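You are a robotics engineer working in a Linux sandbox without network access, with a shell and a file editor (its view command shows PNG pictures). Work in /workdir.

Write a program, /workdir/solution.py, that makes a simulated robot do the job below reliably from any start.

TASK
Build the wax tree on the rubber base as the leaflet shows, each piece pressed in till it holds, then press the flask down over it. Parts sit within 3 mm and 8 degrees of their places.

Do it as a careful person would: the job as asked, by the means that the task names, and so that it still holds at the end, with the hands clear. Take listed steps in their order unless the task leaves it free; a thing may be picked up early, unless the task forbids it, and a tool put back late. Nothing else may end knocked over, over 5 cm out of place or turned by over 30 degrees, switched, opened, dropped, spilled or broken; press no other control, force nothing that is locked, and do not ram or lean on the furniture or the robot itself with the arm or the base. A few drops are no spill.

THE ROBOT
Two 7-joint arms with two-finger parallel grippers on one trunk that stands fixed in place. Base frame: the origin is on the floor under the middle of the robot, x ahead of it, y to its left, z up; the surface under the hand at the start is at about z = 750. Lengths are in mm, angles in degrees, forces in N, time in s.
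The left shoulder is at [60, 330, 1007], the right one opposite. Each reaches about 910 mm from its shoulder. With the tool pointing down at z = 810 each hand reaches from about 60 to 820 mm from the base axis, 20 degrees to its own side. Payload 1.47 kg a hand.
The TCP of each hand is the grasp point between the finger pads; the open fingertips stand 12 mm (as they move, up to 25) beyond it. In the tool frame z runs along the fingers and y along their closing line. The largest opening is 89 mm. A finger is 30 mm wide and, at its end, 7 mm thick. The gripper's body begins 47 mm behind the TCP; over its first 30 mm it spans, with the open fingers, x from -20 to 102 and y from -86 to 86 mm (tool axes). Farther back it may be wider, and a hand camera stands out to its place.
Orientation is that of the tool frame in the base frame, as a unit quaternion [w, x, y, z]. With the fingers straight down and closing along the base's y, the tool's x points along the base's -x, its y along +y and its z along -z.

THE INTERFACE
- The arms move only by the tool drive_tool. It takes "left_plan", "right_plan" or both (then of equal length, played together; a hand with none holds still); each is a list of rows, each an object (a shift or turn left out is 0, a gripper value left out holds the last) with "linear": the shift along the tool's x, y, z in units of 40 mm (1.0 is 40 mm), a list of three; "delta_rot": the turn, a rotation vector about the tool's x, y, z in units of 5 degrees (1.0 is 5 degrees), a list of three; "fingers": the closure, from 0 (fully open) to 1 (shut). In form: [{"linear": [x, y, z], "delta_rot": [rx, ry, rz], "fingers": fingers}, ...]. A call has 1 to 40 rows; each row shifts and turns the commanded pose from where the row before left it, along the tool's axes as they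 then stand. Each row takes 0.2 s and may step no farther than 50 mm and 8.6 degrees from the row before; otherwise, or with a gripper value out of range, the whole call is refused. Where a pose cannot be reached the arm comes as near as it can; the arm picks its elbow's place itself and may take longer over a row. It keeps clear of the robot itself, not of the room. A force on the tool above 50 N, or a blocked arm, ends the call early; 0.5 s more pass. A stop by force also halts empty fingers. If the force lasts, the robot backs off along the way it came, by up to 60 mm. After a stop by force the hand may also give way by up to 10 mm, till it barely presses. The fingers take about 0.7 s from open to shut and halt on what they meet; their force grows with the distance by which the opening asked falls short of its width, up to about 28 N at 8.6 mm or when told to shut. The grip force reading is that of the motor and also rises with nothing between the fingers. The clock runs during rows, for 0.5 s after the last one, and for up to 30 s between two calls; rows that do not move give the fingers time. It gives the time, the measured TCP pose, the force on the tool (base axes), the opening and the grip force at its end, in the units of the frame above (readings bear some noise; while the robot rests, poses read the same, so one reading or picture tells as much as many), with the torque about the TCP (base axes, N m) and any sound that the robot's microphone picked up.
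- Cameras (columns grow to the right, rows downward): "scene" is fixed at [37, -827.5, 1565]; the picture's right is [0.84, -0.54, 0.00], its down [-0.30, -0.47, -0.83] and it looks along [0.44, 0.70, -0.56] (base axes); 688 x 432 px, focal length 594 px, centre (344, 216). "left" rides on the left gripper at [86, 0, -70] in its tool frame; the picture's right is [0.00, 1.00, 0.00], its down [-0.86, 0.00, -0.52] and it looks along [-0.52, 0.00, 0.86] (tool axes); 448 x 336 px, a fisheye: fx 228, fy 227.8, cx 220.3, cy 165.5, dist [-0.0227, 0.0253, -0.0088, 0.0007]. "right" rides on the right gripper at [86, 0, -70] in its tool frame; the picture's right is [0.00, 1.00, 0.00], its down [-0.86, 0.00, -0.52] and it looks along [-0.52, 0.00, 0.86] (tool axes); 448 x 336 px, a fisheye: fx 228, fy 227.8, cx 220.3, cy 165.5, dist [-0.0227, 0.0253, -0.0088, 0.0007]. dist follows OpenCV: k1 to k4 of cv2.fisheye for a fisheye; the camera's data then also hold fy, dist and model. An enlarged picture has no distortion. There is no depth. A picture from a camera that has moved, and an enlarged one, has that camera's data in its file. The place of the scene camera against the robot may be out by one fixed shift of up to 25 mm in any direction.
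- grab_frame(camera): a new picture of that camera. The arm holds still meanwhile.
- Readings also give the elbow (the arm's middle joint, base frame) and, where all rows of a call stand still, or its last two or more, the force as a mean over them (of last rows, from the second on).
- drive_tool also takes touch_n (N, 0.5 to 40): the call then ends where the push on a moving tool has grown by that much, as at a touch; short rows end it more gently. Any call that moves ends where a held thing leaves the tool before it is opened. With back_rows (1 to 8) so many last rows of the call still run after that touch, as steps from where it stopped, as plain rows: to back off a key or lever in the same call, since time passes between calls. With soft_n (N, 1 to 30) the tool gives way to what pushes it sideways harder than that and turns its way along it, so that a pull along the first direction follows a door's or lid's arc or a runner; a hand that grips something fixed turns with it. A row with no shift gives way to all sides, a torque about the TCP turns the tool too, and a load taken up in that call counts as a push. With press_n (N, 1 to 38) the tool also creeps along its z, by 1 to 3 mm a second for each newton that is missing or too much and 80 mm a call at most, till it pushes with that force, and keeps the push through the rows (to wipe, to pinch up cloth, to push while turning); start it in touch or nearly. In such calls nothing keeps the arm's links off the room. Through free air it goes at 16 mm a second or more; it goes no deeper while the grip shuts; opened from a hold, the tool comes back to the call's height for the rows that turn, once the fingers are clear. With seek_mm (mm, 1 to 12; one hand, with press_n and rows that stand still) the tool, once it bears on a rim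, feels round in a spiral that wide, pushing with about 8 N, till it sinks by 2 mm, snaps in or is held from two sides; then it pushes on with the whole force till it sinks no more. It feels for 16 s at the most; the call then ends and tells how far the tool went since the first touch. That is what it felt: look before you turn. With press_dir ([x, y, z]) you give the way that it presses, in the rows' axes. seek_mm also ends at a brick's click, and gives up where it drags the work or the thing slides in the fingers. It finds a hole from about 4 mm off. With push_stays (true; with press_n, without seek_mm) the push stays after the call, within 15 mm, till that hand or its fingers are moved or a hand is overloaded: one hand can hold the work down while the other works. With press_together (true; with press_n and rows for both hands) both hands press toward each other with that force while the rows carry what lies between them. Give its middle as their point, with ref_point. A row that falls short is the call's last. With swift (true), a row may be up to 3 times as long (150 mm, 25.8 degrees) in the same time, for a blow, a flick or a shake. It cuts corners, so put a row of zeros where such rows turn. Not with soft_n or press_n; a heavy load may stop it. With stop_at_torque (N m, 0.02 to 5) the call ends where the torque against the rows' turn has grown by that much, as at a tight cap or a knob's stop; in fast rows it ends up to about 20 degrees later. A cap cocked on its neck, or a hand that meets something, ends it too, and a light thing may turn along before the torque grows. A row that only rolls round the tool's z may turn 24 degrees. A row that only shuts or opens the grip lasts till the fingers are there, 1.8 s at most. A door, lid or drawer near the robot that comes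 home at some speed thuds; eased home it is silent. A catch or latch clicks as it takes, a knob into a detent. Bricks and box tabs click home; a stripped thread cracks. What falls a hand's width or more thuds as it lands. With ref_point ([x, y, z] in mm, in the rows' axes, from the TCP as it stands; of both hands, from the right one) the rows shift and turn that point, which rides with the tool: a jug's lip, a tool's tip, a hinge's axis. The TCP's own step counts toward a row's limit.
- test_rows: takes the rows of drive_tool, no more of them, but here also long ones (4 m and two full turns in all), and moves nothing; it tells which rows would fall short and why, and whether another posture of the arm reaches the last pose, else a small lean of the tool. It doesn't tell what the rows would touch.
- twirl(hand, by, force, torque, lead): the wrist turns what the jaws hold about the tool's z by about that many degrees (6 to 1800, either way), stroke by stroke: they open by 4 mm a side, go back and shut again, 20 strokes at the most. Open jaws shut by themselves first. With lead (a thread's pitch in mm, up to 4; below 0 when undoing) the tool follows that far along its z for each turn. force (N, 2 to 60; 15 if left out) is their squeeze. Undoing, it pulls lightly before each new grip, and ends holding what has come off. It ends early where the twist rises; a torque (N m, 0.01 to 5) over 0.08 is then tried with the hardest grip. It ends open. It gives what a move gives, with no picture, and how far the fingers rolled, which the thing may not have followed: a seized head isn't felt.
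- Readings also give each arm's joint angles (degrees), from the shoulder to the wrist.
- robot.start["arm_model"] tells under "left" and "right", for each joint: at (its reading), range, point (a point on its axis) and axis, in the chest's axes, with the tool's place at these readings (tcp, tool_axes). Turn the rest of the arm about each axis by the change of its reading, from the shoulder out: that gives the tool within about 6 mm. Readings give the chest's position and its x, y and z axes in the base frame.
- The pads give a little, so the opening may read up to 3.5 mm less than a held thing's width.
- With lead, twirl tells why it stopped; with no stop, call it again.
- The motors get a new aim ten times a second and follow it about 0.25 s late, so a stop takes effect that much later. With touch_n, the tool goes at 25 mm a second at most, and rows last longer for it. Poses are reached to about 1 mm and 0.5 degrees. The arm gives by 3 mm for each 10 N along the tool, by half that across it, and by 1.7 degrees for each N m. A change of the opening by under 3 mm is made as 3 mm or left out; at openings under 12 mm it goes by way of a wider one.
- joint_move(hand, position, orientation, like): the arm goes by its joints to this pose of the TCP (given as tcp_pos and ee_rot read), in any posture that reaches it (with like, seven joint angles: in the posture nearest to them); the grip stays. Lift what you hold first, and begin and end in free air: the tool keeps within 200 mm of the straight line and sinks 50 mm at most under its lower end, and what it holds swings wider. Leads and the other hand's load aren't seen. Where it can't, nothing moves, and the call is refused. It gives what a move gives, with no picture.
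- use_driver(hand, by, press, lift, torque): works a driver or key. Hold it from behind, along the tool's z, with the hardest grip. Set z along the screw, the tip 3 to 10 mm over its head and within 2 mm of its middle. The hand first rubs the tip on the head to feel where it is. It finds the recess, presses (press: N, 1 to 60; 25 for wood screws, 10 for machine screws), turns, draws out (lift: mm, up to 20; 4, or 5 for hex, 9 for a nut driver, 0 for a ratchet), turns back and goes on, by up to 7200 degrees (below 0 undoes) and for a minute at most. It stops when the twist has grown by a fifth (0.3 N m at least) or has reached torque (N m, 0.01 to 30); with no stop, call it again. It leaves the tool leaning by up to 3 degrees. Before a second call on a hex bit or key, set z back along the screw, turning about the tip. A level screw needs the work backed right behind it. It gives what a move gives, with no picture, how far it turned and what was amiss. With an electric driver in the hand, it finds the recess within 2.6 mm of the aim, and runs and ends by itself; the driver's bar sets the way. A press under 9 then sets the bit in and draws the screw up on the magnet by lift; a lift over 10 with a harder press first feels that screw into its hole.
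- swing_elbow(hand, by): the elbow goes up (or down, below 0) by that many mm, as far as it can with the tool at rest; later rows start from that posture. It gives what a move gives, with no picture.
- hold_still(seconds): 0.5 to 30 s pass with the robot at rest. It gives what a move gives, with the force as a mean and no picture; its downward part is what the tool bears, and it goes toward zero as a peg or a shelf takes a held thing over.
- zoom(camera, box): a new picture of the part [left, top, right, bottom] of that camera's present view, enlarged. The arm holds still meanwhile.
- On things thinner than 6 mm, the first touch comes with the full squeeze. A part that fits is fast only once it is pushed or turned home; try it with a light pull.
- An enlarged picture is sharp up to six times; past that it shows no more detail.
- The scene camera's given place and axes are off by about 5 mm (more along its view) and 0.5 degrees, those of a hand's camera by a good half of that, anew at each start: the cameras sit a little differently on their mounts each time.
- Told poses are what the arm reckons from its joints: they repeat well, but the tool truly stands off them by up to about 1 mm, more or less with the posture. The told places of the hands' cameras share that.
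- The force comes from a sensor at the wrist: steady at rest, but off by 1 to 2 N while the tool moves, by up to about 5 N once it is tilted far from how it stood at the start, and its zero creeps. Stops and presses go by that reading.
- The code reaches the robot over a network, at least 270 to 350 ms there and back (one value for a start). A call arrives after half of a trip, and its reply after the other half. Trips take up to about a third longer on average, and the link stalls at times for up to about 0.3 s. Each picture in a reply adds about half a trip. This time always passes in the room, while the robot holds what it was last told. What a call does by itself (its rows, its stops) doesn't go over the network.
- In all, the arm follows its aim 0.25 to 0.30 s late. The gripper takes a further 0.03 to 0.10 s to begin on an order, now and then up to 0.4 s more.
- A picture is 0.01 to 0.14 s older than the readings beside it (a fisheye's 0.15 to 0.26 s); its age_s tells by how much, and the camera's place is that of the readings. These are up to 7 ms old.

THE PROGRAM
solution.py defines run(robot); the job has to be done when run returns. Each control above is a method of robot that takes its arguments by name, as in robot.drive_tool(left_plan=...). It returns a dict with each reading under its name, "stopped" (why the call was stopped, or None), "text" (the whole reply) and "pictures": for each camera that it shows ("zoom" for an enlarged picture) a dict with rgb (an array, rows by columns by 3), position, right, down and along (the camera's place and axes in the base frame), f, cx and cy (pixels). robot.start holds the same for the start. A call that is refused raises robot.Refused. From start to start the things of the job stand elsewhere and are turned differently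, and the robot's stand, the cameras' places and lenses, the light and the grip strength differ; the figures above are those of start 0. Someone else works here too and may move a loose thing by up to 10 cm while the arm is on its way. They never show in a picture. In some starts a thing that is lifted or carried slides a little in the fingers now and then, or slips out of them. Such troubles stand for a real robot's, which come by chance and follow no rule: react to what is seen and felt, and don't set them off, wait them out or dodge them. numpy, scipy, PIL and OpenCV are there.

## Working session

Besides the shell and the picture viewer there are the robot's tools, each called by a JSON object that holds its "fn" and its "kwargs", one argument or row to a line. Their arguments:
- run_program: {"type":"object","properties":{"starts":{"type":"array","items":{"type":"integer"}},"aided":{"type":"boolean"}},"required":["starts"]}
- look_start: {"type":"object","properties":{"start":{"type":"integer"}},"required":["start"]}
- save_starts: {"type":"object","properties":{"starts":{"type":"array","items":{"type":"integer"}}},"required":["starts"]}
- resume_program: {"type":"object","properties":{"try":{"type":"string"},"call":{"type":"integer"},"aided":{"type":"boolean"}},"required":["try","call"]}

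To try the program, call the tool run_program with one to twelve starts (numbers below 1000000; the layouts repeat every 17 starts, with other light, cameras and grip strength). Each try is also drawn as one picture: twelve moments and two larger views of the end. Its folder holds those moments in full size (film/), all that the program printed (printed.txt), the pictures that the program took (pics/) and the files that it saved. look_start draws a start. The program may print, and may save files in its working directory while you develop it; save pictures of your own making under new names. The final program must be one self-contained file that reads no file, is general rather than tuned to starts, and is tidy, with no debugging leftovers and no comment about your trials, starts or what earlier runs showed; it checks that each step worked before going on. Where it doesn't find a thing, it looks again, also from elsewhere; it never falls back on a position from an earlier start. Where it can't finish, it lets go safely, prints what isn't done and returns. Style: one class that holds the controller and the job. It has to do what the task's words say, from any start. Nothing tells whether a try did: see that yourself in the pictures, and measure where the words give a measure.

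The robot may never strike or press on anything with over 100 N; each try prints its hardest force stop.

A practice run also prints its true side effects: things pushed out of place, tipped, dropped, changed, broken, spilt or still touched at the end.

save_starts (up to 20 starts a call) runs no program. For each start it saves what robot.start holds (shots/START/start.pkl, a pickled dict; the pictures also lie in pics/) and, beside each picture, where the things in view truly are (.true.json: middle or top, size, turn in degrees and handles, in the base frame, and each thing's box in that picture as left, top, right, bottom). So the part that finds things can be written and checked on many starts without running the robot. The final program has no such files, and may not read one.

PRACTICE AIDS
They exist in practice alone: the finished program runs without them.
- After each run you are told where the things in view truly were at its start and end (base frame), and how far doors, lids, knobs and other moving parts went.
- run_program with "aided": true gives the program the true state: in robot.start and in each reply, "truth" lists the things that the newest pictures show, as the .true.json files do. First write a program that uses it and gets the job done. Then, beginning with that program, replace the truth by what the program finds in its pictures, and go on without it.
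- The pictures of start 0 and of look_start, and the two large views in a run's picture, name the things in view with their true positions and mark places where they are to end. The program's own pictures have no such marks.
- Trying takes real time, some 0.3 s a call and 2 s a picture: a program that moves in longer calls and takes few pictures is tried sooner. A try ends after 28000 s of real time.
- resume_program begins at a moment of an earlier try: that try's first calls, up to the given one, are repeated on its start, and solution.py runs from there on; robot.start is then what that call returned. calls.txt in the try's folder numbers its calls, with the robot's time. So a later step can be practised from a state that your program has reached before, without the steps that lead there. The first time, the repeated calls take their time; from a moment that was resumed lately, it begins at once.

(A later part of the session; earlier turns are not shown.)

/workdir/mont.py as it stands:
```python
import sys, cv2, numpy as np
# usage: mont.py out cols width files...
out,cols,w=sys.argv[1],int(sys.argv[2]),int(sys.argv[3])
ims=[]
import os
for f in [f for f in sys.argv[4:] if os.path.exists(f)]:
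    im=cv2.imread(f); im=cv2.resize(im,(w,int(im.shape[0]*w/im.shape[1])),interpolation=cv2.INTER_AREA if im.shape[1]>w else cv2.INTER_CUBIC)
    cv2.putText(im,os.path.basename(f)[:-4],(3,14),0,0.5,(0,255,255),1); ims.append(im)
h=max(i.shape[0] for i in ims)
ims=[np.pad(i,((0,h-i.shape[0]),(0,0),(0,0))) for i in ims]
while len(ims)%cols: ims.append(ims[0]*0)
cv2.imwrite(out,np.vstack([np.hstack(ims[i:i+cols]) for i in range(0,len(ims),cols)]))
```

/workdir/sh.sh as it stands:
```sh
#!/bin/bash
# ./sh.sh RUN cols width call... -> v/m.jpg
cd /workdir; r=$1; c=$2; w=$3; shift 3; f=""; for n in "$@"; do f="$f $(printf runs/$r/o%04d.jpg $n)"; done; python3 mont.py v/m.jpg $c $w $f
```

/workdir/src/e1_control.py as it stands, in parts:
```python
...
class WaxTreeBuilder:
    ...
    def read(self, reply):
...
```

```bash
cd /workdir && cat src/a_geo.py src/b_shapes.py; sed -n 1,241p src/c_vision2.py
```

```text
"""Builds the wax tree of the leaflet on its rubber base and presses the flask down over it."""
import itertools
from types import SimpleNamespace as Record

import cv2
import numpy as np
from scipy.linalg import block_diag
from scipy.spatial import ConvexHull, cKDTree
from scipy.spatial.transform import Rotation

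X, Y, Z = np.eye(3)


# ---------------------------------------------------------------- poses (4 x 4 matrices, mm)

def unit(vector):
    return np.asarray(vector, float) / np.linalg.norm(vector)


def frame(rotation=np.eye(3), origin=(0, 0, 0)):
    pose = np.eye(4)
    pose[:3, :3], pose[:3, 3] = rotation, origin
    return pose


def shift(vector):
    return frame(origin=vector)


def turn(axis, degrees):
    return frame(Rotation.from_rotvec(np.radians(degrees) * np.asarray(axis, float)).as_matrix())


def inverse(pose):
    return frame(pose[:3, :3].T, -pose[:3, :3].T @ pose[:3, 3])


def apply(pose, points):
    return np.asarray(points, float) @ pose[:3, :3].T + pose[:3, 3]


def difference(start, end):
    """The shift (mm) and rotation vector (degrees), in base axes, from one pose to another."""
    spin = Rotation.from_matrix(end[:3, :3] @ start[:3, :3].T).as_rotvec(degrees=True)
    return np.r_[end[:3, 3] - start[:3, 3], spin]


def nudged(pose, change):
    """The pose after a shift and a turn about its own origin, both in base axes."""
    spin = Rotation.from_rotvec(change[3:], degrees=True).as_matrix()
    return frame(spin @ pose[:3, :3], pose[:3, 3] + change[:3])


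def upright(pose, origin):
    """The pose without its tilt, at another origin."""
    return shift(origin) @ turn(Z, heading(pose[:3, 0]))


def between(low, high):
    """A pose straight over the low one, on the way up to the high one."""
    return shift(0.5 * (high[2, 3] - low[2, 3]) * Z) @ low


def heading(vector):
    return np.degrees(np.arctan2(vector[1], vector[0]))


def angle_between(first, second):
    return np.degrees(np.arccos(np.clip(unit(first) @ unit(second), -1, 1)))


def wrapped(degrees, period=360):
    return (degrees + period / 2) % period - period / 2


# ---------------------------------------------------------------- shapes (z up the axis; rings lie in y-z)

TABLE = 750.0
BOARD_HEIGHT = 14.0
RING_CENTRE = 23.7
RING_RADIUS = 10.2
CUP_CIRCLE = 27.0
CUP_HEIGHT = 14.5
PEG_DEPTH = 8.1
FLASK_RADIUS = 44.5
FLASK_BORE = 41.0
FLASK_LENGTH = 150.0
FLASK_ENDS = [np.eye(4), shift(FLASK_LENGTH * Z) @ turn(X, 180)]
FLASK_BAND = 22.0
FLASK_HOLES = 14
FLASK_HOLE_PITCH = 21.2
LEAFLET_WIDTH = 420.0
LEAFLET_LEAN = 20.0
LEAFLET_BOX = np.array([(-8, -215, -5), (5, 215, 310)])


def lathed(profile, sides=20):
    """The corners of a solid of revolution with this (radius, height) profile."""
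    angles = np.linspace(0, 2 * np.pi, sides, endpoint=False)
    return np.array([(r * np.cos(a), r * np.sin(a), z) for r, z in profile for a in angles])


def thinned(points, spacing):
    return points[np.unique(np.round(points / spacing), axis=0, return_index=True)[1]]


def lathed_skin(profile, spacing):
    """Points all over a surface of revolution."""
    rings = [spot for start, end in zip(profile, profile[1:])
             for spot in np.linspace(start, end, int(np.hypot(*np.subtract(end, start)) / spacing) + 2)]
    return np.vstack([lathed([spot], int(2 * np.pi * spot[0] / spacing) + 1) for spot in rings])


def solid(colour, pieces, skin=None, period=1):
    """A shape made of convex pieces, the same after each period of turn; a gripper has to keep clear of its skin."""
    ends = np.cumsum([len(piece) for piece in pieces])
    if skin is None:
        edges = np.vstack([piece[ConvexHull(piece).simplices[:, pair]] for piece in pieces for pair in ([0, 1], [1, 2], [2, 0])])
        skin = thinned(np.linspace(edges[:, 0], edges[:, 1], 20).reshape(-1, 3), 1.8)
    return Record(colour=colour, points=np.vstack(pieces), skin=skin, period=period, middle=np.vstack(pieces)[:, 2].max() / 2 * Z,
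                  pieces=[np.arange(end - len(piece), end) for end, piece in zip(ends, pieces)])


def sunk(shape, depth):
    """What shows of a shape whose lower end is in a hole."""
    return Record(**{**vars(shape), 'points': np.maximum(shape.points, [-np.inf, -np.inf, depth])})


def tier_shape(colour, shoulder, top):
    pieces = [lathed([(7.28, 0), (7.28, 12)]), lathed([(6.42, 12), (6.42, shoulder - 0.5), (5.9, shoulder)]), lathed(top)]
    cup = lathed([(4.67, 0), (4.67, CUP_HEIGHT)]) + CUP_CIRCLE * X
    arm = lathed([(2.63, 5), (2.63, CUP_CIRCLE - 2)], 10)[:, ::-1] + 2.9 * Z
    return solid(colour, pieces + [apply(turn(Z, 72 * k), piece) for k in range(5) for piece in (cup, arm)], period=72)


def ring_shape(colour, bore, sections, extras=()):
    """A ring on its peg; a section is its angle from the peg, half width, outer radius and bevel."""
    def section(angle):
        half, outer, bevel = (np.interp(abs(angle), *np.array(sections).T[[0, column]]) for column in (1, 2, 3))
        way = np.array([0, np.sin(np.radians(angle)), -np.cos(np.radians(angle))])
        return [side * x * X + r * way + RING_CENTRE * Z
                for side in (1, -1) for x, r in ((half, bore), (half, outer - bevel), (0.4 * half, outer))]
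    angles = np.linspace(-180, 180, 17 if len(sections) > 6 else 25)
    pieces = [np.array(section(start) + section(end)) for start, end in zip(angles, angles[1:])]
    return solid(colour, pieces + [lathed([(1.05, 0), (1.75, 0.8), (1.75, RING_CENTRE - 9.5)], 12), *extras], period=180)


def box_corners(low, high):
    return np.array([(x, y, z) for x in (low[0], high[0]) for y in (low[1], high[1]) for z in (low[2], high[2])], float)


SHAPES = {
    'base': solid('black', [lathed([(51.9, 0), (51.9, 21.2)], 48), lathed([(19, 6), (8, 24)])],
                  lathed_skin([(52, 0), (52, 21.2), (45, 21.2), (45, 6), (19, 6), (8, 24), (4, 24)], 3)),
    'stem': solid('red', [lathed([(2.75, 0), (3.9, 1), (3.9, 16.5)]),
                          lathed([(5.65, 16.5), (6.25, 17.1), (6.25, 29.4), (5.65, 30)]),
                          lathed([(3.9, 30), (3.9, 39), (2.75, 40)])]),
    'red tier': tier_shape('red', 46.4, [(3.93, 46.4), (3.93, 55.2), (3.1, 56)]),
    'yellow tier': tier_shape('yellow', 38, [(4.7, 38), (4.7, 46.2)]),
    'band': ring_shape('green', 8.75, [(22.5 * k, 2.7, 10.8 if k % 2 else 10.0, 0.25) for k in range(9)]),
    'signet': ring_shape('blue', 8.55, [(0, 1.3, 10.2, 0.45), (90, 1.4, 10.2, 0.5), (120, 1.65, 10.3, 0.5),
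                                        (150, 3.2, 11.45, 0.3), (180, 4.95, 10.85, 0.3)],
                         [box_corners((-1.8, -1.8, 34), (1.8, 1.8, 36.8))]),
    'dome': ring_shape('pink', 8.36, [(0, 1.6, 10.2, 0.3), (45, 1.7, 10.2, 0.3), (90, 2.2, 10.35, 0.5),
                                      (120, 3.3, 10.75, 0.5), (150, 5.4, 11.35, 1.1), (180, 6.0, 11.7, 1.1)]),
    'flask': solid('grey', [lathed([(FLASK_RADIUS, 0), (FLASK_RADIUS, FLASK_LENGTH)], 48)],
                   lathed_skin([(FLASK_RADIUS, 0), (FLASK_RADIUS, FLASK_LENGTH)], 5)),
}


# ---------------------------------------------------------------- finding things

# How each kind of thing can lie: its tilt, the height of what it rests on, and its roll.
RESTING = {'stem': [(90, 0, 0)],
           'signet': [(85, 0, 0), (68, 0, 90), (140, 0, 90)],
           'dome': [(82, 0, 0), (68, 0, 90), (140, 0, 90)],
           'band': [(0, 5, 0), (88, 0, 0), (68, 0, 90)],
           'red tier': [(0, 0, 0), (0, BOARD_HEIGHT, 0), (-110, 0, 0)],
           'yellow tier': [(0, 0, 0), (0, BOARD_HEIGHT, 0), (-114, 0, 0)]}


def pixel_grid(view, spacing=1):
    rows, columns = np.mgrid[:view.size[0]:spacing, :view.size[1]:spacing]
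    return np.dstack([columns, rows]) + (spacing - 1) / 2


def screen_off(view, screens):
    """Adds screens to a view, and notes which of its pixels are still free of them."""
    view.screens = view.screens + screens
    spots = at_height(view, pixel_grid(view, 4), TABLE + 10)
    hidden = screened(view, spots.reshape(-1, 3)).reshape(spots.shape[:2])
    view.free = cv2.resize(np.uint8(hidden), view.size[::-1], interpolation=cv2.INTER_NEAREST) == 0


def middle(thing):
    return apply(thing.pose, thing.shape.middle)


def laid(kind, spot, yaw, tilt, support=0, roll=0):
    """The pose of a thing that rests with its middle over a spot."""
    pose = turn(Z, yaw) @ turn(Y, tilt) @ turn(Z, roll)
    shape = SHAPES[kind]
    return shift([*(spot - apply(pose, shape.middle))[:2], TABLE + support - apply(pose, shape.points)[:, 2].min()]) @ pose


def thing_at(kind, pose, doubt):
    showing = sunk(SHAPES[kind], PEG_DEPTH) if kind == 'band' and pose[2, 2] > 0.7 else SHAPES[kind]
    return Record(kind=kind, shape=SHAPES[kind], score=0.0, seat=None, **vars(body([(showing, np.eye(4))], pose, doubt)))


def patches(view, colour):
    """The patches of a colour that have the size of a part, as masks."""
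    scale = project(view, at_height(view, np.array(view.size[::-1]) / 2, TABLE))[1] / view.f
    share = likeness(view, colour) * view.free
    coloured = share > {'blue': 0.15, 'yellow': 0.2}.get(colour, 0.4)
    gap = 12 if colour == 'yellow' else 4
    count, labels = cv2.connectedComponents(cv2.dilate(np.uint8(coloured), np.ones((int(gap / scale) + 1,) * 2)))
    masks = (coloured & (labels == label) for label in range(1, count))
    return [mask for mask in masks if 25 < mask.sum() * scale ** 2 < 3000 and share[mask].max() > 0.6
            and mask[2:-2, 2:-2].sum() == mask.sum()]


def recognise(view, colour, patch):
    """The thing of that colour whose silhouette best explains a patch of the picture, with its score."""
    def centre(mask):
        moments = cv2.moments(np.uint8(mask), True)
        return np.array([moments['m10'], moments['m01']]) / max(moments['m00'], 1)

    def overlap(mask):
        return np.count_nonzero(mask & patch) / np.count_nonzero((mask & view.free) | patch)

    seen, things = centre(patch), []
    for kind, way in ((kind, way) for kind in RESTING if SHAPES[kind].colour == colour for way in RESTING[kind]):
        shape, guesses = SHAPES[kind], []
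        height = apply(laid(kind, np.zeros(3), 0, *way), shape.middle)[2]
        spot = at_height(view, seen, height)
        for yaw in np.arange(0, 360 if way[0] else shape.period, 15):
            pose = laid(kind, spot, yaw, *way)
            mask, slide = paint(view, [(shape, pose)])[0] > 0, 0
            for _ in range(3):
                step = np.int32(np.round(seen - centre(mask & view.free)))
                mask, slide = np.roll(mask, step, axis=(1, 0)), slide + step
            guesses.append((overlap(mask), shift(at_height(view, seen + slide, height) - spot) @ pose))
        lean = 15 if 'tier' in kind or way[0] > 120 else 4
        for share, pose in sorted(guesses, key=lambda guess: -guess[0])[:3]:
            thing = thing_at(kind, pose, (5, 5, lean / 3, lean, lean, 15))
            if share > 0.2:
                fit([thing], [view], (5, 4, 3, 2, 1.2))
                thing.score = overlap(paint(view, [(shape, thing.pose)])[0] > 0) * (0.5 + 0.5 * thing.match)
            things.append(thing)
    return max(things, key=lambda thing: thing.score)


def edge_field(view):
    """For each pixel how much darker it is than its surroundings, and its edge's strength along a doubled angle."""
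    tone = np.dstack([np.log(view.light + 20), 4 * view.hue])
    across, down = (cv2.Sobel(tone, cv2.CV_32F, *order, scale=1 / 8) for order in ((1, 0), (0, 1)))
    strength = (across ** 2 + down ** 2).sum(axis=2) + 0.02 ** 2
    dark = np.clip(cv2.GaussianBlur(tone[..., 0], (0, 0), view.f / 40) - tone[..., 0], -0.1, 0.3) / 0.2
    field = np.dstack([dark, (across ** 2 - down ** 2).sum(axis=2) / strength, 2 * (across * down).sum(axis=2) / strength])
    return np.float32(field * view.free[..., None])


def flask_scores(view, field, poses):
    """How well each pose of the flask fits: by the edges along its rims and sides, and by its rows of holes."""
    eye = np.einsum('nij,ni->nj', poses[:, :3, :3], view.pose[:3, 3] - poses[:, :3, 3])
    bearing = np.arctan2(eye[:, 1], eye[:, 0])[:, None]
    spread = np.arccos(FLASK_RADIUS / np.maximum(np.hypot(eye[:, 0], eye[:, 1]), FLASK_RADIUS))[:, None]

    def pixels(angle, height, radius=FLASK_RADIUS):
        local = np.stack(np.broadcast_arrays(radius * np.cos(angle), radius * np.sin(angle), height), axis=-1)
        return project(view, local @ poses[:, :3, :3].transpose(0, 2, 1) + poses[:, None, :3, 3])[0]

    def values(places):
        return sample(field, places) * in_picture(view, places)[..., None]

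    def edge(line, shown=1):
        way = np.diff(line, axis=1) @ np.array([1, 1j])
        along = values((line[:, 1:] + line[:, :-1]) / 2)[..., 1:] @ np.array([1, -1j]) * np.exp(2j * np.angle(way))
        return -np.mean(shown * along.real, axis=1)

    near = bearing + spread * np.linspace(-0.95, 0.95, 30)
    far = bearing + np.pi + (np.pi - spread) * np.linspace(-0.95, 0.95, 40)
    facing = sum(edge(pixels(bearing + side * spread, np.linspace(0, FLASK_LENGTH, 25))) for side in (1, -1))
    inside = 0
    for end, band, beyond in ((0, FLASK_BAND, -eye[:, 2:]), (FLASK_LENGTH, FLASK_LENGTH - FLASK_BAND, eye[:, 2:] - FLASK_LENGTH)):
        facing += edge(pixels(near, end)) + 0.5 * edge(pixels(near, band))
        inside += edge(pixels(far, end), beyond > 0)
        crossing = FLASK_LENGTH * (eye[:, :2] @ [1, 1j])[:, None] + beyond * FLASK_BORE * np.exp(1j * far[:, 1:])
        through = (beyond > 0) & (np.abs(crossing) < FLASK_BORE * (FLASK_LENGTH + beyond))
        if through.any():
            inside += edge(pixels(far, FLASK_LENGTH - end, FLASK_BORE), through)
    round_about = bearing + 0.7 * spread * np.linspace(-1, 1, 30)
    dark = sum(values(pixels(round_about, FLASK_LENGTH / 2 + row * FLASK_HOLE_PITCH))[..., 0] for row in range(-2, 3))
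    holes = np.abs(np.mean((dark - dark.mean(axis=1, keepdims=True)) * np.exp(1j * FLASK_HOLES * round_about), axis=1))
    outside = np.minimum(spread[:, 0], 1) ** 4
    return (outside * facing + inside) / (2 + 3 * outside), outside * holes / 2


def fit_flask(view, field, pose, doubt, about=None, by_holes=True):
    """Narrows a cloud of poses, spread by doubt about a frame or the flask's middle, down to the one that fits best."""
    doubt = np.add(doubt, 1e-4)
    random, mean, spread = np.random.default_rng(0), np.zeros(6), np.diag(doubt ** 2)
    centre = apply(pose, SHAPES['flask'].middle)
    about = shift(centre) if about is None else about
    axes, pivot, scale = about[:3, :3], about[:3, 3], project(view, centre)[1] / view.f
    for count in (1200, 600, *[300] * 6):
        changes = random.multivariate_normal(mean, spread, count)
        spins = Rotation.from_rotvec(changes[:, 3:] @ axes.T, degrees=True).as_matrix()
        poses = np.tile(pose, (len(changes), 1, 1))
        poses[:, :3, :3], poses[:, :3, 3] = spins @ pose[:3, :3], pivot + changes[:, :3] @ axes.T + spins @ (pose[:3, 3] - pivot)
        blurred = cv2.GaussianBlur(field, (0, 0), np.clip(0.15 * np.sqrt(np.trace(spread)) / scale, 1, 6))
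        edges, holes = flask_scores(view, blurred, poses)
        best = np.argsort(0.002 * np.sum((changes / doubt) ** 2, axis=1) - edges - by_holes * holes)[:18]
        spread, mean = np.cov(changes[best].T) + 0.1 * spread, changes[best].mean(axis=0)
    flask = thing_at('flask', poses[best[0]], doubt)
    flask.match, flask.score = edges[best[0]], edges[best[0]] * holes[best[0]] ** 0.25
    return flask


def find_flask(view):
    """The flask: lying where grey specks are thickest in the picture, or standing where it fits best."""
    field = edge_field(view)
    scale = (view.pose[2, 3] - TABLE - 70) / view.f
    spots = at_height(view, pixel_grid(view), TABLE + FLASK_LENGTH / 2)
    over_table = np.all((spots > MAP[0, 0] + 100 * X) & (spots < MAP[-1, -1] + 100 * Z), axis=2)
    smooth = cv2.GaussianBlur(field[..., 0], (0, 0), 2.5 / scale)
    bends = [cv2.Sobel(smooth, cv2.CV_32F, *order) for order in ((2, 0), (0, 2), (1, 1))]
    specks = np.maximum(-(bends[0] + bends[1]) - np.hypot(bends[0] - bends[1], 2 * bends[2]), 0)
    specks = cv2.GaussianBlur(specks * cv2.erode(likeness(view, 'grey'), np.ones((5, 5))), (0, 0), 25 / scale) * over_table
    spot = spots.reshape(-1, 3)[specks.argmax()]
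    spot = spot + 25 * unit(spot - view.pose[:3, 3])
    best = max((fit_flask(view, field, laid('flask', spot, yaw, 90), (10, 10, 0, 0, 0, 10)) for yaw in range(0, 180, 30)),
               key=lambda flask: flask.score)
    flasks = [fit_flask(view, field, best.pose @ shift(row * FLASK_HOLE_PITCH * Z), best.doubt / 3) for row in (-1, 0, 1)]
    standing = np.array([shift([x, y, TABLE]) for x, y, _ in [spot, *spots[::6, ::6][over_table[::6, ::6]]]])
    edges, holes = flask_scores(view, cv2.GaussianBlur(field, (0, 0), 2.5), standing)
    for _ in range(4):
        pose = standing[np.argmax(edges * holes ** 0.25)]
        edges[np.linalg.norm((standing - pose)[:, :3, 3], axis=1) < 30] = 0
        flasks.append(fit_flask(view, field, pose, (6, 6, 0, 0, 0, 0)))
    return max(flasks, key=lambda flask: flask.score)


def brightness_steps(views, spots, way):
    """How much brighter the table plane looks just beyond each spot than just before it."""
    total, count = 0, 0
    for view in views:
        before, beyond = (project(view, spots + reach * way)[0] for reach in (-4, 5))
        shown = np.prod([in_picture(view, pixels) * sample(np.float32(view.free), pixels) for pixels in (before, beyond)], axis=0)
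        total += shown * np.clip(np.log((sample(view.light, beyond) + 5) / (sample(view.light, before) + 5)), -0.3, 0.3)
        count += shown
    return total / np.maximum(count, 1)


def find_leaflet(views):
    """The pose of the middle of the leaflet's lower edge, x pointing into it; None where it doesn't show."""
    best, found = 0.08, None
    depths, sides = np.arange(520, 1000, 3.0), np.arange(-500, 800, 5.0)
    for yaw in range(-30, 31, 2):
        spots = apply(turn(Z, yaw), np.dstack(np.broadcast_arrays(depths[:, None], sides, TABLE)))
        steps = cv2.blur(np.float32(brightness_steps(views, spots, turn(Z, yaw)[:3, 0])), (int(LEAFLET_WIDTH / 5), 1),
                         borderType=cv2.BORDER_CONSTANT)
        if steps.max() > best:
            best, found = steps.max(), shift(spots.reshape(-1, 3)[steps.argmax()]) @ turn(Z, yaw)
    return found


def find_wall(views):
    """The y of the table's left edge, where the wall stands, or of as much of the table as shows."""
    sides = np.arange(440, 640, 2.0)
    spots = np.dstack(np.broadcast_arrays(np.arange(500, 880, 5.0), sides[:, None], TABLE))
    steps = np.percentile(brightness_steps(views, spots, Y), 25, axis=1)
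    return sides[steps.argmax()] - 4 if steps.max() > 0.08 else sides[-1]


MAP_CELL = 3.0
MAP = np.dstack(np.broadcast_arrays(np.arange(200, 950, MAP_CELL)[:, None], np.arange(-450, 680, MAP_CELL), TABLE + BOARD_HEIGHT))


def find_base(view):
    """The base, where a black disc of its size shows best on the table."""
    pixels = project(view, MAP)[0]
    shown = in_picture(view, pixels) * sample(np.float32(view.free), pixels)
    black = shown * sample(likeness(view, 'black'), pixels)
    radius = MAP_CELL * np.hypot(*np.mgrid[-24:25, -24:25])
    inside, around = (np.float32(zone / zone.sum()) for zone in (radius < 50, (radius > 58) & (radius < 72)))
    disc = cv2.filter2D(black, -1, inside) - cv2.filter2D(black + 0.7 * (1 - shown), -1, around)
    base = thing_at('base', shift(MAP.reshape(-1, 3)[disc.argmax()] - BOARD_HEIGHT * Z), (5, 5, 0.3, 0.1, 0.1, 0))
    fit([base], [view], (8, 5, 3, 2, 1.2))
    base.score = disc.max() * base.match
    return base


def wood_in(view):
    """For each cell of the map how much a board shows there, and whether the cell is in view."""
    top, foot = project(view, MAP)[0], project(view, MAP - BOARD_HEIGHT * Z)[0]
    shown = in_picture(view, top) * in_picture(view, foot) * sample(np.float32(view.free), top) > 0.9
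    return shown * np.minimum(sample(likeness(view, 'wood'), top), sample(likeness(view, 'wood'), foot)), shown


def board_cells(wood):
    """The cells of the map that the boards cover, filled in where things stand on them."""
    solid_wood = cv2.morphologyEx(np.uint8(wood > 0.35), cv2.MORPH_OPEN, np.ones((5, 5)))
    cells = np.zeros(wood.shape, np.uint8)
    for contour in cv2.findContours(solid_wood, cv2.RETR_EXTERNAL, cv2.CHAIN_APPROX_SIMPLE)[0]:
        if cv2.contourArea(contour) * MAP_CELL ** 2 > 1500:
            cv2.fillConvexPoly(cells, cv2.convexHull(contour), 1)
    return cells > 0
```

```bash
cd /workdir && awk -F'[][ ]' '$2>=940 && $2<=1140' runs/051_start62/log.txt | grep -v ' fit '| cut -c1-200 | head -70; awk '($1>=958 && $1<=964) || ($1>=1097 && $1<=1102)' runs/051_start62/log2.txt | grep -v zoom | grep -v guess | cut -c1-150;  awk -F'[][ ]' '$2>=1130' runs/051_start59/log.txt | grep -v ' fit '| cut -c1-200 | head -40
```

```text
[940 1928] move True l [578.2 212.3 909.7] o13.7 F[-0.5 -0.8 -0.4] (27s)
[940 1928] === part 12 signet
[947 1942] locate  signet [ 446.2 -100.8  753.9] tilt 83 s0.85 m1.00 (7s)
[947 1942] route  signet seat 12 grasps left room 3.5 5.3 ease 10 z[ 1.   0.2 -0.1] take[ 46  34   0 102   0  43  93] put[ -17   12   43  155 -140   76  139] (6s)
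[959 1973]    touch row 8 
[959 1973]   lower True l [452.8 -92.2 775.4] o27.6 F[-0.4 -0.8  0.1] (1s)
[960 1974]  pick True l [452.7 -92.1 775.6] o20.0 F[-0.4 -0.6  0.1] (15s)
[962 1977]  lift True l [452.9 -92.  800.6] o20.0 F[-0.5 -0.9 -0.3] (3s)
[963 1980]   !! stopped drive_tool stopped in row 7 (left hand): the held thing left the tool; the commanded pose is now the measured one
[963 1980]   heard: thud  [('heard', 'thud')]
[963 1980]  insert !! False l [442.  -80.  991.3] o0.0 F[-0.4 -0.5 -0.5] (2s)
[963 1980]  lift !! False l [442.  -80.  991.3] o0.0 F[-0.4 -0.5 -0.5] (0s)
[963 1980] move !! False l [442.  -80.  991.3] o0.0 F[-0.4 -0.5 -0.5] (20s)
[965 1984] recover None l [ 441.9  -79.8 1021.3] o24.1 F[-0.4 -1.1 -0.4] (1s)
[965 1984] === part 12 signet
[970 1994] locate  signet [365.5 -87.  753.6] tilt 84 s0.83 m0.99 (6s)
[970 1994] route  signet seat 12 grasps left room 3.5 5.3 ease 10 z[ 1.   0.2 -0.1] take[ 54  26   0 115   0  37 -56] put[ -17   14   43  155 -141   78  139] (5s)
[982 2024]    touch row 7 
[982 2024]   lower True l [ 363.1 -100.3  775.1] o27.9 F[-0.4 -0.7  0.1] (1s)
[983 2025]  pick True l [ 363.  -100.3  775.3] o20.4 F[-0.5 -0.8  0.3] (13s)
[985 2027]  lift True l [ 362.6 -100.3  800. ] o20.4 F[-0.5 -0.6 -0.5] (2s)
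[990 2041]   watch None parked eye [-222.1 -804.3  243.8] (0s)
[1001 2062]   lower False l [531.  236.5 875.7] o20.4 F[-0.1 -0.6 -0.2] tip[-21.6  15.8  92.5] (3s)
[1002 2062]   sits True l [530.9 236.6 875.6] o20.4 F[-0.1 -0.6 -0.2] tip[-21.5  15.8  92.5] (0s)
[1002 2062]  insert True l [530.9 236.6 875.6] o20.4 F[-0.1 -0.6 -0.2] (33s)
[1005 2066] move True l [502.4 228.7 878. ] o24.1 F[ 0.  -0.5 -0.3] (52s)
[1005 2066] === part 12 signet
[1005 2066]  still_seated True  (0s)
[1005 2066] locate  signet [549.3 245.  859.6] tilt 0 s0.00 m0.99 (0s)
[1005 2066] route  signet home 12 grasps left room 2.5 3.0 ease 25 z[-0. -0. -1.] take[  9   9   0 118   0  52 -53] put[  9   9   0 118   0  51 -83] (0s)
[1015 2087]  pick True l [547.2 249.  891.8] o9.2 F[-0.4 -0.7 -0.1] (10s)
[1016 2089]  twist True l [549.5 249.9 891.7] o9.2 F[-0.4 -0.8 -0.6] (2s)
[1017 2092]   heard: snap 15.0 [('heard', 'snap')]
[1017 2092]  press None l [550.9 251.4 889.2] o9.2 F[-3.4  0.5 14.9] tip[-18.9  16.6  89.2] (2s)
[1020 2096] move True l [547.3 251.2 909.8] o13.7 F[-0.4 -0.7 -0.4] (17s)
[1020 2096] === part 13 signet
[1027 2106] locate None  (6s)
[1060 2160] survey None missing 0 wall 634 front 611 (50s)
[1060 2160] === part 13 signet
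[1066 2195] locate  signet [ 427.5 -221.   753.8] tilt 83 s0.83 m1.00 (12s)
[1066 2195] route  signet seat 13 grasps left room 3.5 5.3 ease 20 z[ 0.9  0.4 -0.1] take[55 53  0 69  0 57 15] put[  -7   24   47  145 -118   90  131] (5s)
[1077 2224]   touch row 5 
[1078 2226]    touch row 5 
[1078 2226]   lower True l [ 437.9 -228.6  778.4] o27.6 F[-0.2 -0.5  0.4] (1s)
[1079 2227]  pick !! False l [ 439.5 -229.7  783.3] o0.0 F[ 0.2 -0.3  5.3] (14s)
[1079 2227] move !! False l [ 439.5 -229.7  783.3] o0.0 F[ 0.2 -0.3  5.3] (14s)
[1081 2231] recover None l [ 437.6 -228.7  808.5] o24.1 F[-0.5 -0.9 -0.4] (1s)
[1081 2231] === part 13 signet
[1087 2243] locate  signet [ 416.4 -229.8  753.7] tilt 83 s0.84 m1.00 (6s)
[1087 2243] route  signet seat 13 grasps left room 3.5 5.3 ease 20 z[ 0.9  0.4 -0.1] take[56 52  0 69  0 57 38] put[  -7   24   47  144 -118   90  131] (5s)
[1098 2272]   touch row 5 
[1099 2273]    touch row 5 
[1099 2273]   lower True l [ 428.3 -231.6  778.1] o27.9 F[-0.5 -0.6  0.3] (1s)
[1100 2275]  pick !! False l [ 429.9 -232.7  783.9] o3.2 F[ 0.1 -0.2  6.3] (16s)
[1100 2275] move !! False l [ 429.9 -232.7  783.9] o3.2 F[ 0.1 -0.2  6.3] (16s)
[1101 2276]   !! stopped drive_tool stopped in row 3 (left hand): the held thing left the tool; the commanded pose is now the measured one
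[1101 2276]  set_down !! False l [ 428.4 -231.4  848.9] o0.0 F[-0.2 -0.7 -0.6] (1s)
[1106 2296]    touch row 35
[1106 2296]   lower True l [436.6 191.3 774.4] o0.0 F[-0.4 -0.5 -0.3] tip[-126.3  -78.4   -1.7] (3s)
[1108 2299]  set_down True l [436.4 191.4 804.3] o24.1 F[-0.5 -0.7 -0.6] (9s)
[1108 2299] recover None l [436.4 191.4 804.3] o24.1 F[-0.5 -0.7 -0.6] (10s)
[1139 2349] survey None missing 0 wall 634 front 611 (51s)
[1139 2349] === part 13 signet
958 drive_tool l [452.9, -92.2, 777.1] o27.6 F[-0.3, -0.7, -0.5] M[0.12, -0.05, -0.02] E[ 202  178 1220] J[ 46  34   0 102   0  43  94] 
959 drive_tool l [452.8, -92.2, 775.4] o27.6 F[-0.4, -0.8, 0.1] M[0.15, -0.03, -0.01] E[ 203  177 1218] J[ 46  34   0 102   0  43  94] 
960 drive_tool l [452.7, -92.1, 775.6] o20.0 F[-0.4, -0.6, 0.1] M[0.15, 0.01, 0.0] E[ 203  177 1218] J[ 46  34   0 102   0  43  94] 
961 drive_tool l [453.0, -92.1, 800.9] o20.0 F[-0.5, -0.9, -0.3] M[0.14, -0.07, -0.02] E[ 196  185 1228] J[ 46  31   0 101   0  46  94] 
963 drive_tool l [442.0, -80.0, 991.3] o0.0 F[-0.4, -0.5, -0.5] M[0.07, -0.07, -0.01] E[ 152  232 1273] J[46 16  0 91  0 71 94] 
964 drive_tool l [441.9, -79.9, 991.1] o24.1 F[-0.3, -0.7, -0.4] M[0.11, -0.04, -0.02] E[ 152  232 1273] J[46 16  0 91  0 71 94] 
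1098 drive_tool l [428.5, -231.4, 778.2] o27.9 F[-0.2, -0.8, 0.0] M[0.1, -0.06, 0.0] E[ 207  110 1143] J[55 52  1 69 -1 57 39] 
1099 drive_tool l [428.3, -231.6, 778.1] o27.9 F[-0.5, -0.6, 0.3] M[0.12, -0.07, 0.0] E[ 207  110 1143] J[55 52  1 69 -1 57 39] 
1100 drive_tool l [429.9, -232.7, 783.9] o3.2 F[0.1, -0.2, 6.3] M[0.11, -0.05, 0.0] E[ 207  110 1145] J[55 52  1 69 -1 57 39] 
1101 drive_tool l [428.4, -231.4, 848.9] o0.0 F[-0.2, -0.7, -0.6] M[0.1, -0.02, -0.01] E[ 199  120 1166] J[55 47  1 67 -1 65 39] 
1102 drive_tool l [366.8, -138.2, 993.2] o0.0 F[-0.5, -0.6, -0.2] M[0.09, -0.06, -0.03] E[ 135  219 1273] J[54 16  2 91  0 71 39] 
[1130 2317]  lift True r [ 458.9 -243.5  861.5] o6.9 F[-0.9 -0.3 -3.8] (3s)
[1137 2339]    touch row 14
[1137 2339]   lower True r [451.5  97.4 901.5] o6.4 F[-0.5  0.  -2.6] tip[-180.6    3.4  149.1] (2s)
[1139 2342]  set_down True r [452.1  89.8 930.5] o12.0 F[-0.5 -0.4 -0.1] (16s)
[1139 2342] move True r [452.1  89.8 930.5] o12.0 F[-0.5 -0.4 -0.1] (35s)
[1139 2342] === part 15 flask
[1146 2355] locate  flask [493.5  99.6 825. ] tilt 0 s0.49 m0.79 (10s)
[1146 2355] route  flask home 15 grasps left room 6.0 6.0 ease 16 z[ 0. -0. -1.] take[ 25  14   0 109   0  55 115] put[  -9   39   40   79  -25   70 -117] (18s)
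[1156 2397]  pick True l [536.9  98.9 901.9] o5.6 F[ 1.2 -0.8  0.9] (18s)
[1158 2400]   GRIP True m0.96 [-1.1  2.3  2.9 -0.9  0.1 -0.6]
[1158 2400]  lift True l [537.3  99.1 927.3] o5.6 F[ 0.8 -0.2 -2.7] (3s)
[1159 2403]   !! stopped drive_tool stopped in row 6 (left hand): the held thing left the tool; the commanded pose is now the measured one
[1159 2403]  insert !! False l [ 537.4   99.5 1098.7] o0.0 F[ 0.9 -0.4  0.4] (2s)
[1159 2403]  lift !! False l [ 537.4   99.5 1098.7] o0.0 F[ 0.9 -0.4  0.4] (0s)
[1159 2403] move !! False l [ 537.4   99.5 1098.7] o0.0 F[ 0.9 -0.4  0.4] (23s)
[1161 2406] recover None l [ 537.3   99.8 1128.7] o12.7 F[ 0.7 -0.5  0.6] (1s)
[1161 2406] === part 15 flask
[1165 2411] locate  flask [600.6  39.  794.5] tilt 90 s0.48 m0.47 (8s)
[1165 2411] route  flask table None grasps left room 6.0 6.0 ease 3 z[-0.   0.3 -1. ] take[ 13  27   1 143 148  82 -86] put[ 36   8   0 117 -13  64 -46] (1s)
[1177 2445]  pick True l [541.1  76.4 837.1] o8.0 F[2.1 0.4 2.7] (18s)
[1179 2448]   GRIP True m0.47 [ 4.9 -6.4 -3.7  1.8  3.3 -2.2]
[1179 2448]  lift True l [541.7  76.1 862.2] o7.1 F[ 1.2 -0.6 -3.2] (4s)
[1186 2464]   GRIP True m0.80 [-9.3  4.9  1.  -2.1 -3.6 -0.5]
[1188 2471]    touch row 15
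[1188 2471]   lower True l [450.8  95.7 895.2] o6.9 F[ 0.6 -0.4 -1.8] tip[-180.2    4.1   -2.4] (2s)
[1190 2475]  set_down True l [450.5  87.7 924. ] o12.5 F[1.1 0.1 0.8] (17s)
[1190 2475] move True l [450.5  87.7 924. ] o12.5 F[1.1 0.1 0.8] (39s)
[1190 2475] === part 15 flask
[1196 2484] locate  flask [491.5  99.1 825. ] tilt 0 s0.53 m0.83 (8s)
[1196 2484] route  flask home 15 grasps left room 6.0 6.0 ease 16 z[ 0. -0. -1.] take[ 32  11   0 113   0  54  32] put[  -9   39   40   79  -25   70 -117] (17s)
[1206 2523]  pick True l [491.9  55.9 902.9] o5.6 F[ 1.1 -0.4  0.8] (15s)
[1208 2526]   GRIP True m0.90 [-0.7  2.2  3.1 -0.8  0.3 -0.7]
[1208 2526]  lift True l [492.4  55.7 927.8] o5.6 F[ 0.9 -0.4 -3. ] (3s)
[1213 2536]   GRIP True m0.93 [-0.8  0.7  3.2 -0.1 -0.3 -0. ]
[1223 2562]   lower False l [651.8 124.  916.1] o5.2 F[ 1.  -0.8 -0.9] tip[ 0.4 -0.4  8.1] (5s)
[1224 2562]   sits True l [651.7 124.1 916. ] o5.2 F[ 1.  -0.8 -0.9] tip[ 0.2 -0.   8.1] (0s)
[1224 2562]  insert True l [651.7 124.1 916. ] o5.2 F[ 1.  -0.8 -0.9] (36s)
[1232 2581]    touch row 21
[1232 2581]   lower True l [676.7  88.9 927.2] o74.1 F[ 0.8 -0.6  1.6] (2s)
[1233 2585]    heard: snap 22.0 [('heard', 'snap')]
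```

View /workdir/v/m.jpg

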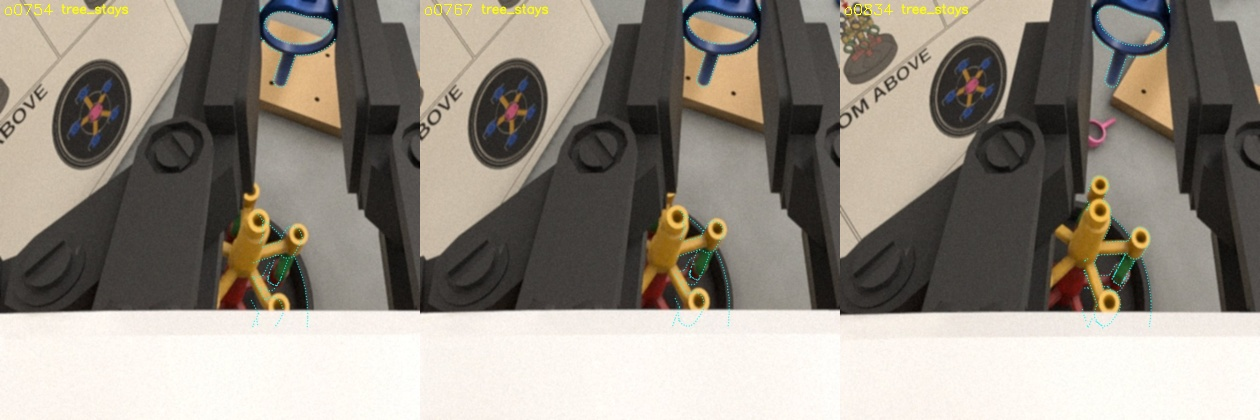

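```bash
cd /workdir && cat > /tmp/st.py <<'EOF'
import glob,re,numpy as np,collections
res=collections.defaultdict(list)
for f in sorted(glob.glob('runs/04[1-9]*/log.txt')+glob.glob('runs/05*/log.txt')):
    L=open(f,errors='ignore').read().split('\n')
    if not any('=== part 0' in l for l in L): continue
    part=None
    for i,l in enumerate(L):
        if '=== part' in l: part=l.split()[-1]
        m=re.search(r'pick True . \[.*\] o([\d.]+)',l)
        if m and part in ('signet','dome','band') and float(m.group(1))>15:
            o=float(m.group(1)); out='ok'
            for x in L[i+1:]:
                if 'left the tool' in x: out='fell'; break
                mm=re.search(r' o([\d.]+) F',x)
                if mm and float(mm.group(1))<o-3 : out='flip'; break
                if re.search(r' (insert True|set_down|move) ',x): break
            res[part,o].append((out,f[5:16]))
for k in sorted(res):
    print(k,len(res[k]),[x for x in res[k] if x[0]!='ok'])
EOF
python3 /tmp/st.py; ./sh.sh 051_start62 4 330 1074 1076 1095 1097
```

```text
('band', 20.3) 1 []
('band', 20.4) 3 []
('band', 20.5) 2 []
('dome', 19.9) 5 []
('dome', 20.0) 14 [('fell', '046_start40')]
('dome', 20.1) 9 []
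('dome', 20.2) 1 []
('dome', 20.3) 2 []
('dome', 20.4) 4 []
('dome', 20.5) 1 []
('signet', 19.8) 4 []
('signet', 19.9) 23 []
('signet', 20.0) 66 [('flip', '044_start33'), ('flip', '044_start33'), ('flip', '044_start33'), ('flip', '046_start47'), ('flip', '051_start59'), ('fell', '051_start62')]
('signet', 20.1) 41 [('flip', '046_start49'), ('flip', '046_start49'), ('flip', '051_start58'), ('flip', '051_start58'), ('flip', '051_start58')]
('signet', 20.2) 4 []
('signet', 20.3) 12 [('flip', '046_start40')]
('signet', 20.4) 24 [('flip', '042_start31'), ('flip', '046_start49')]
('signet', 20.5) 16 []
```

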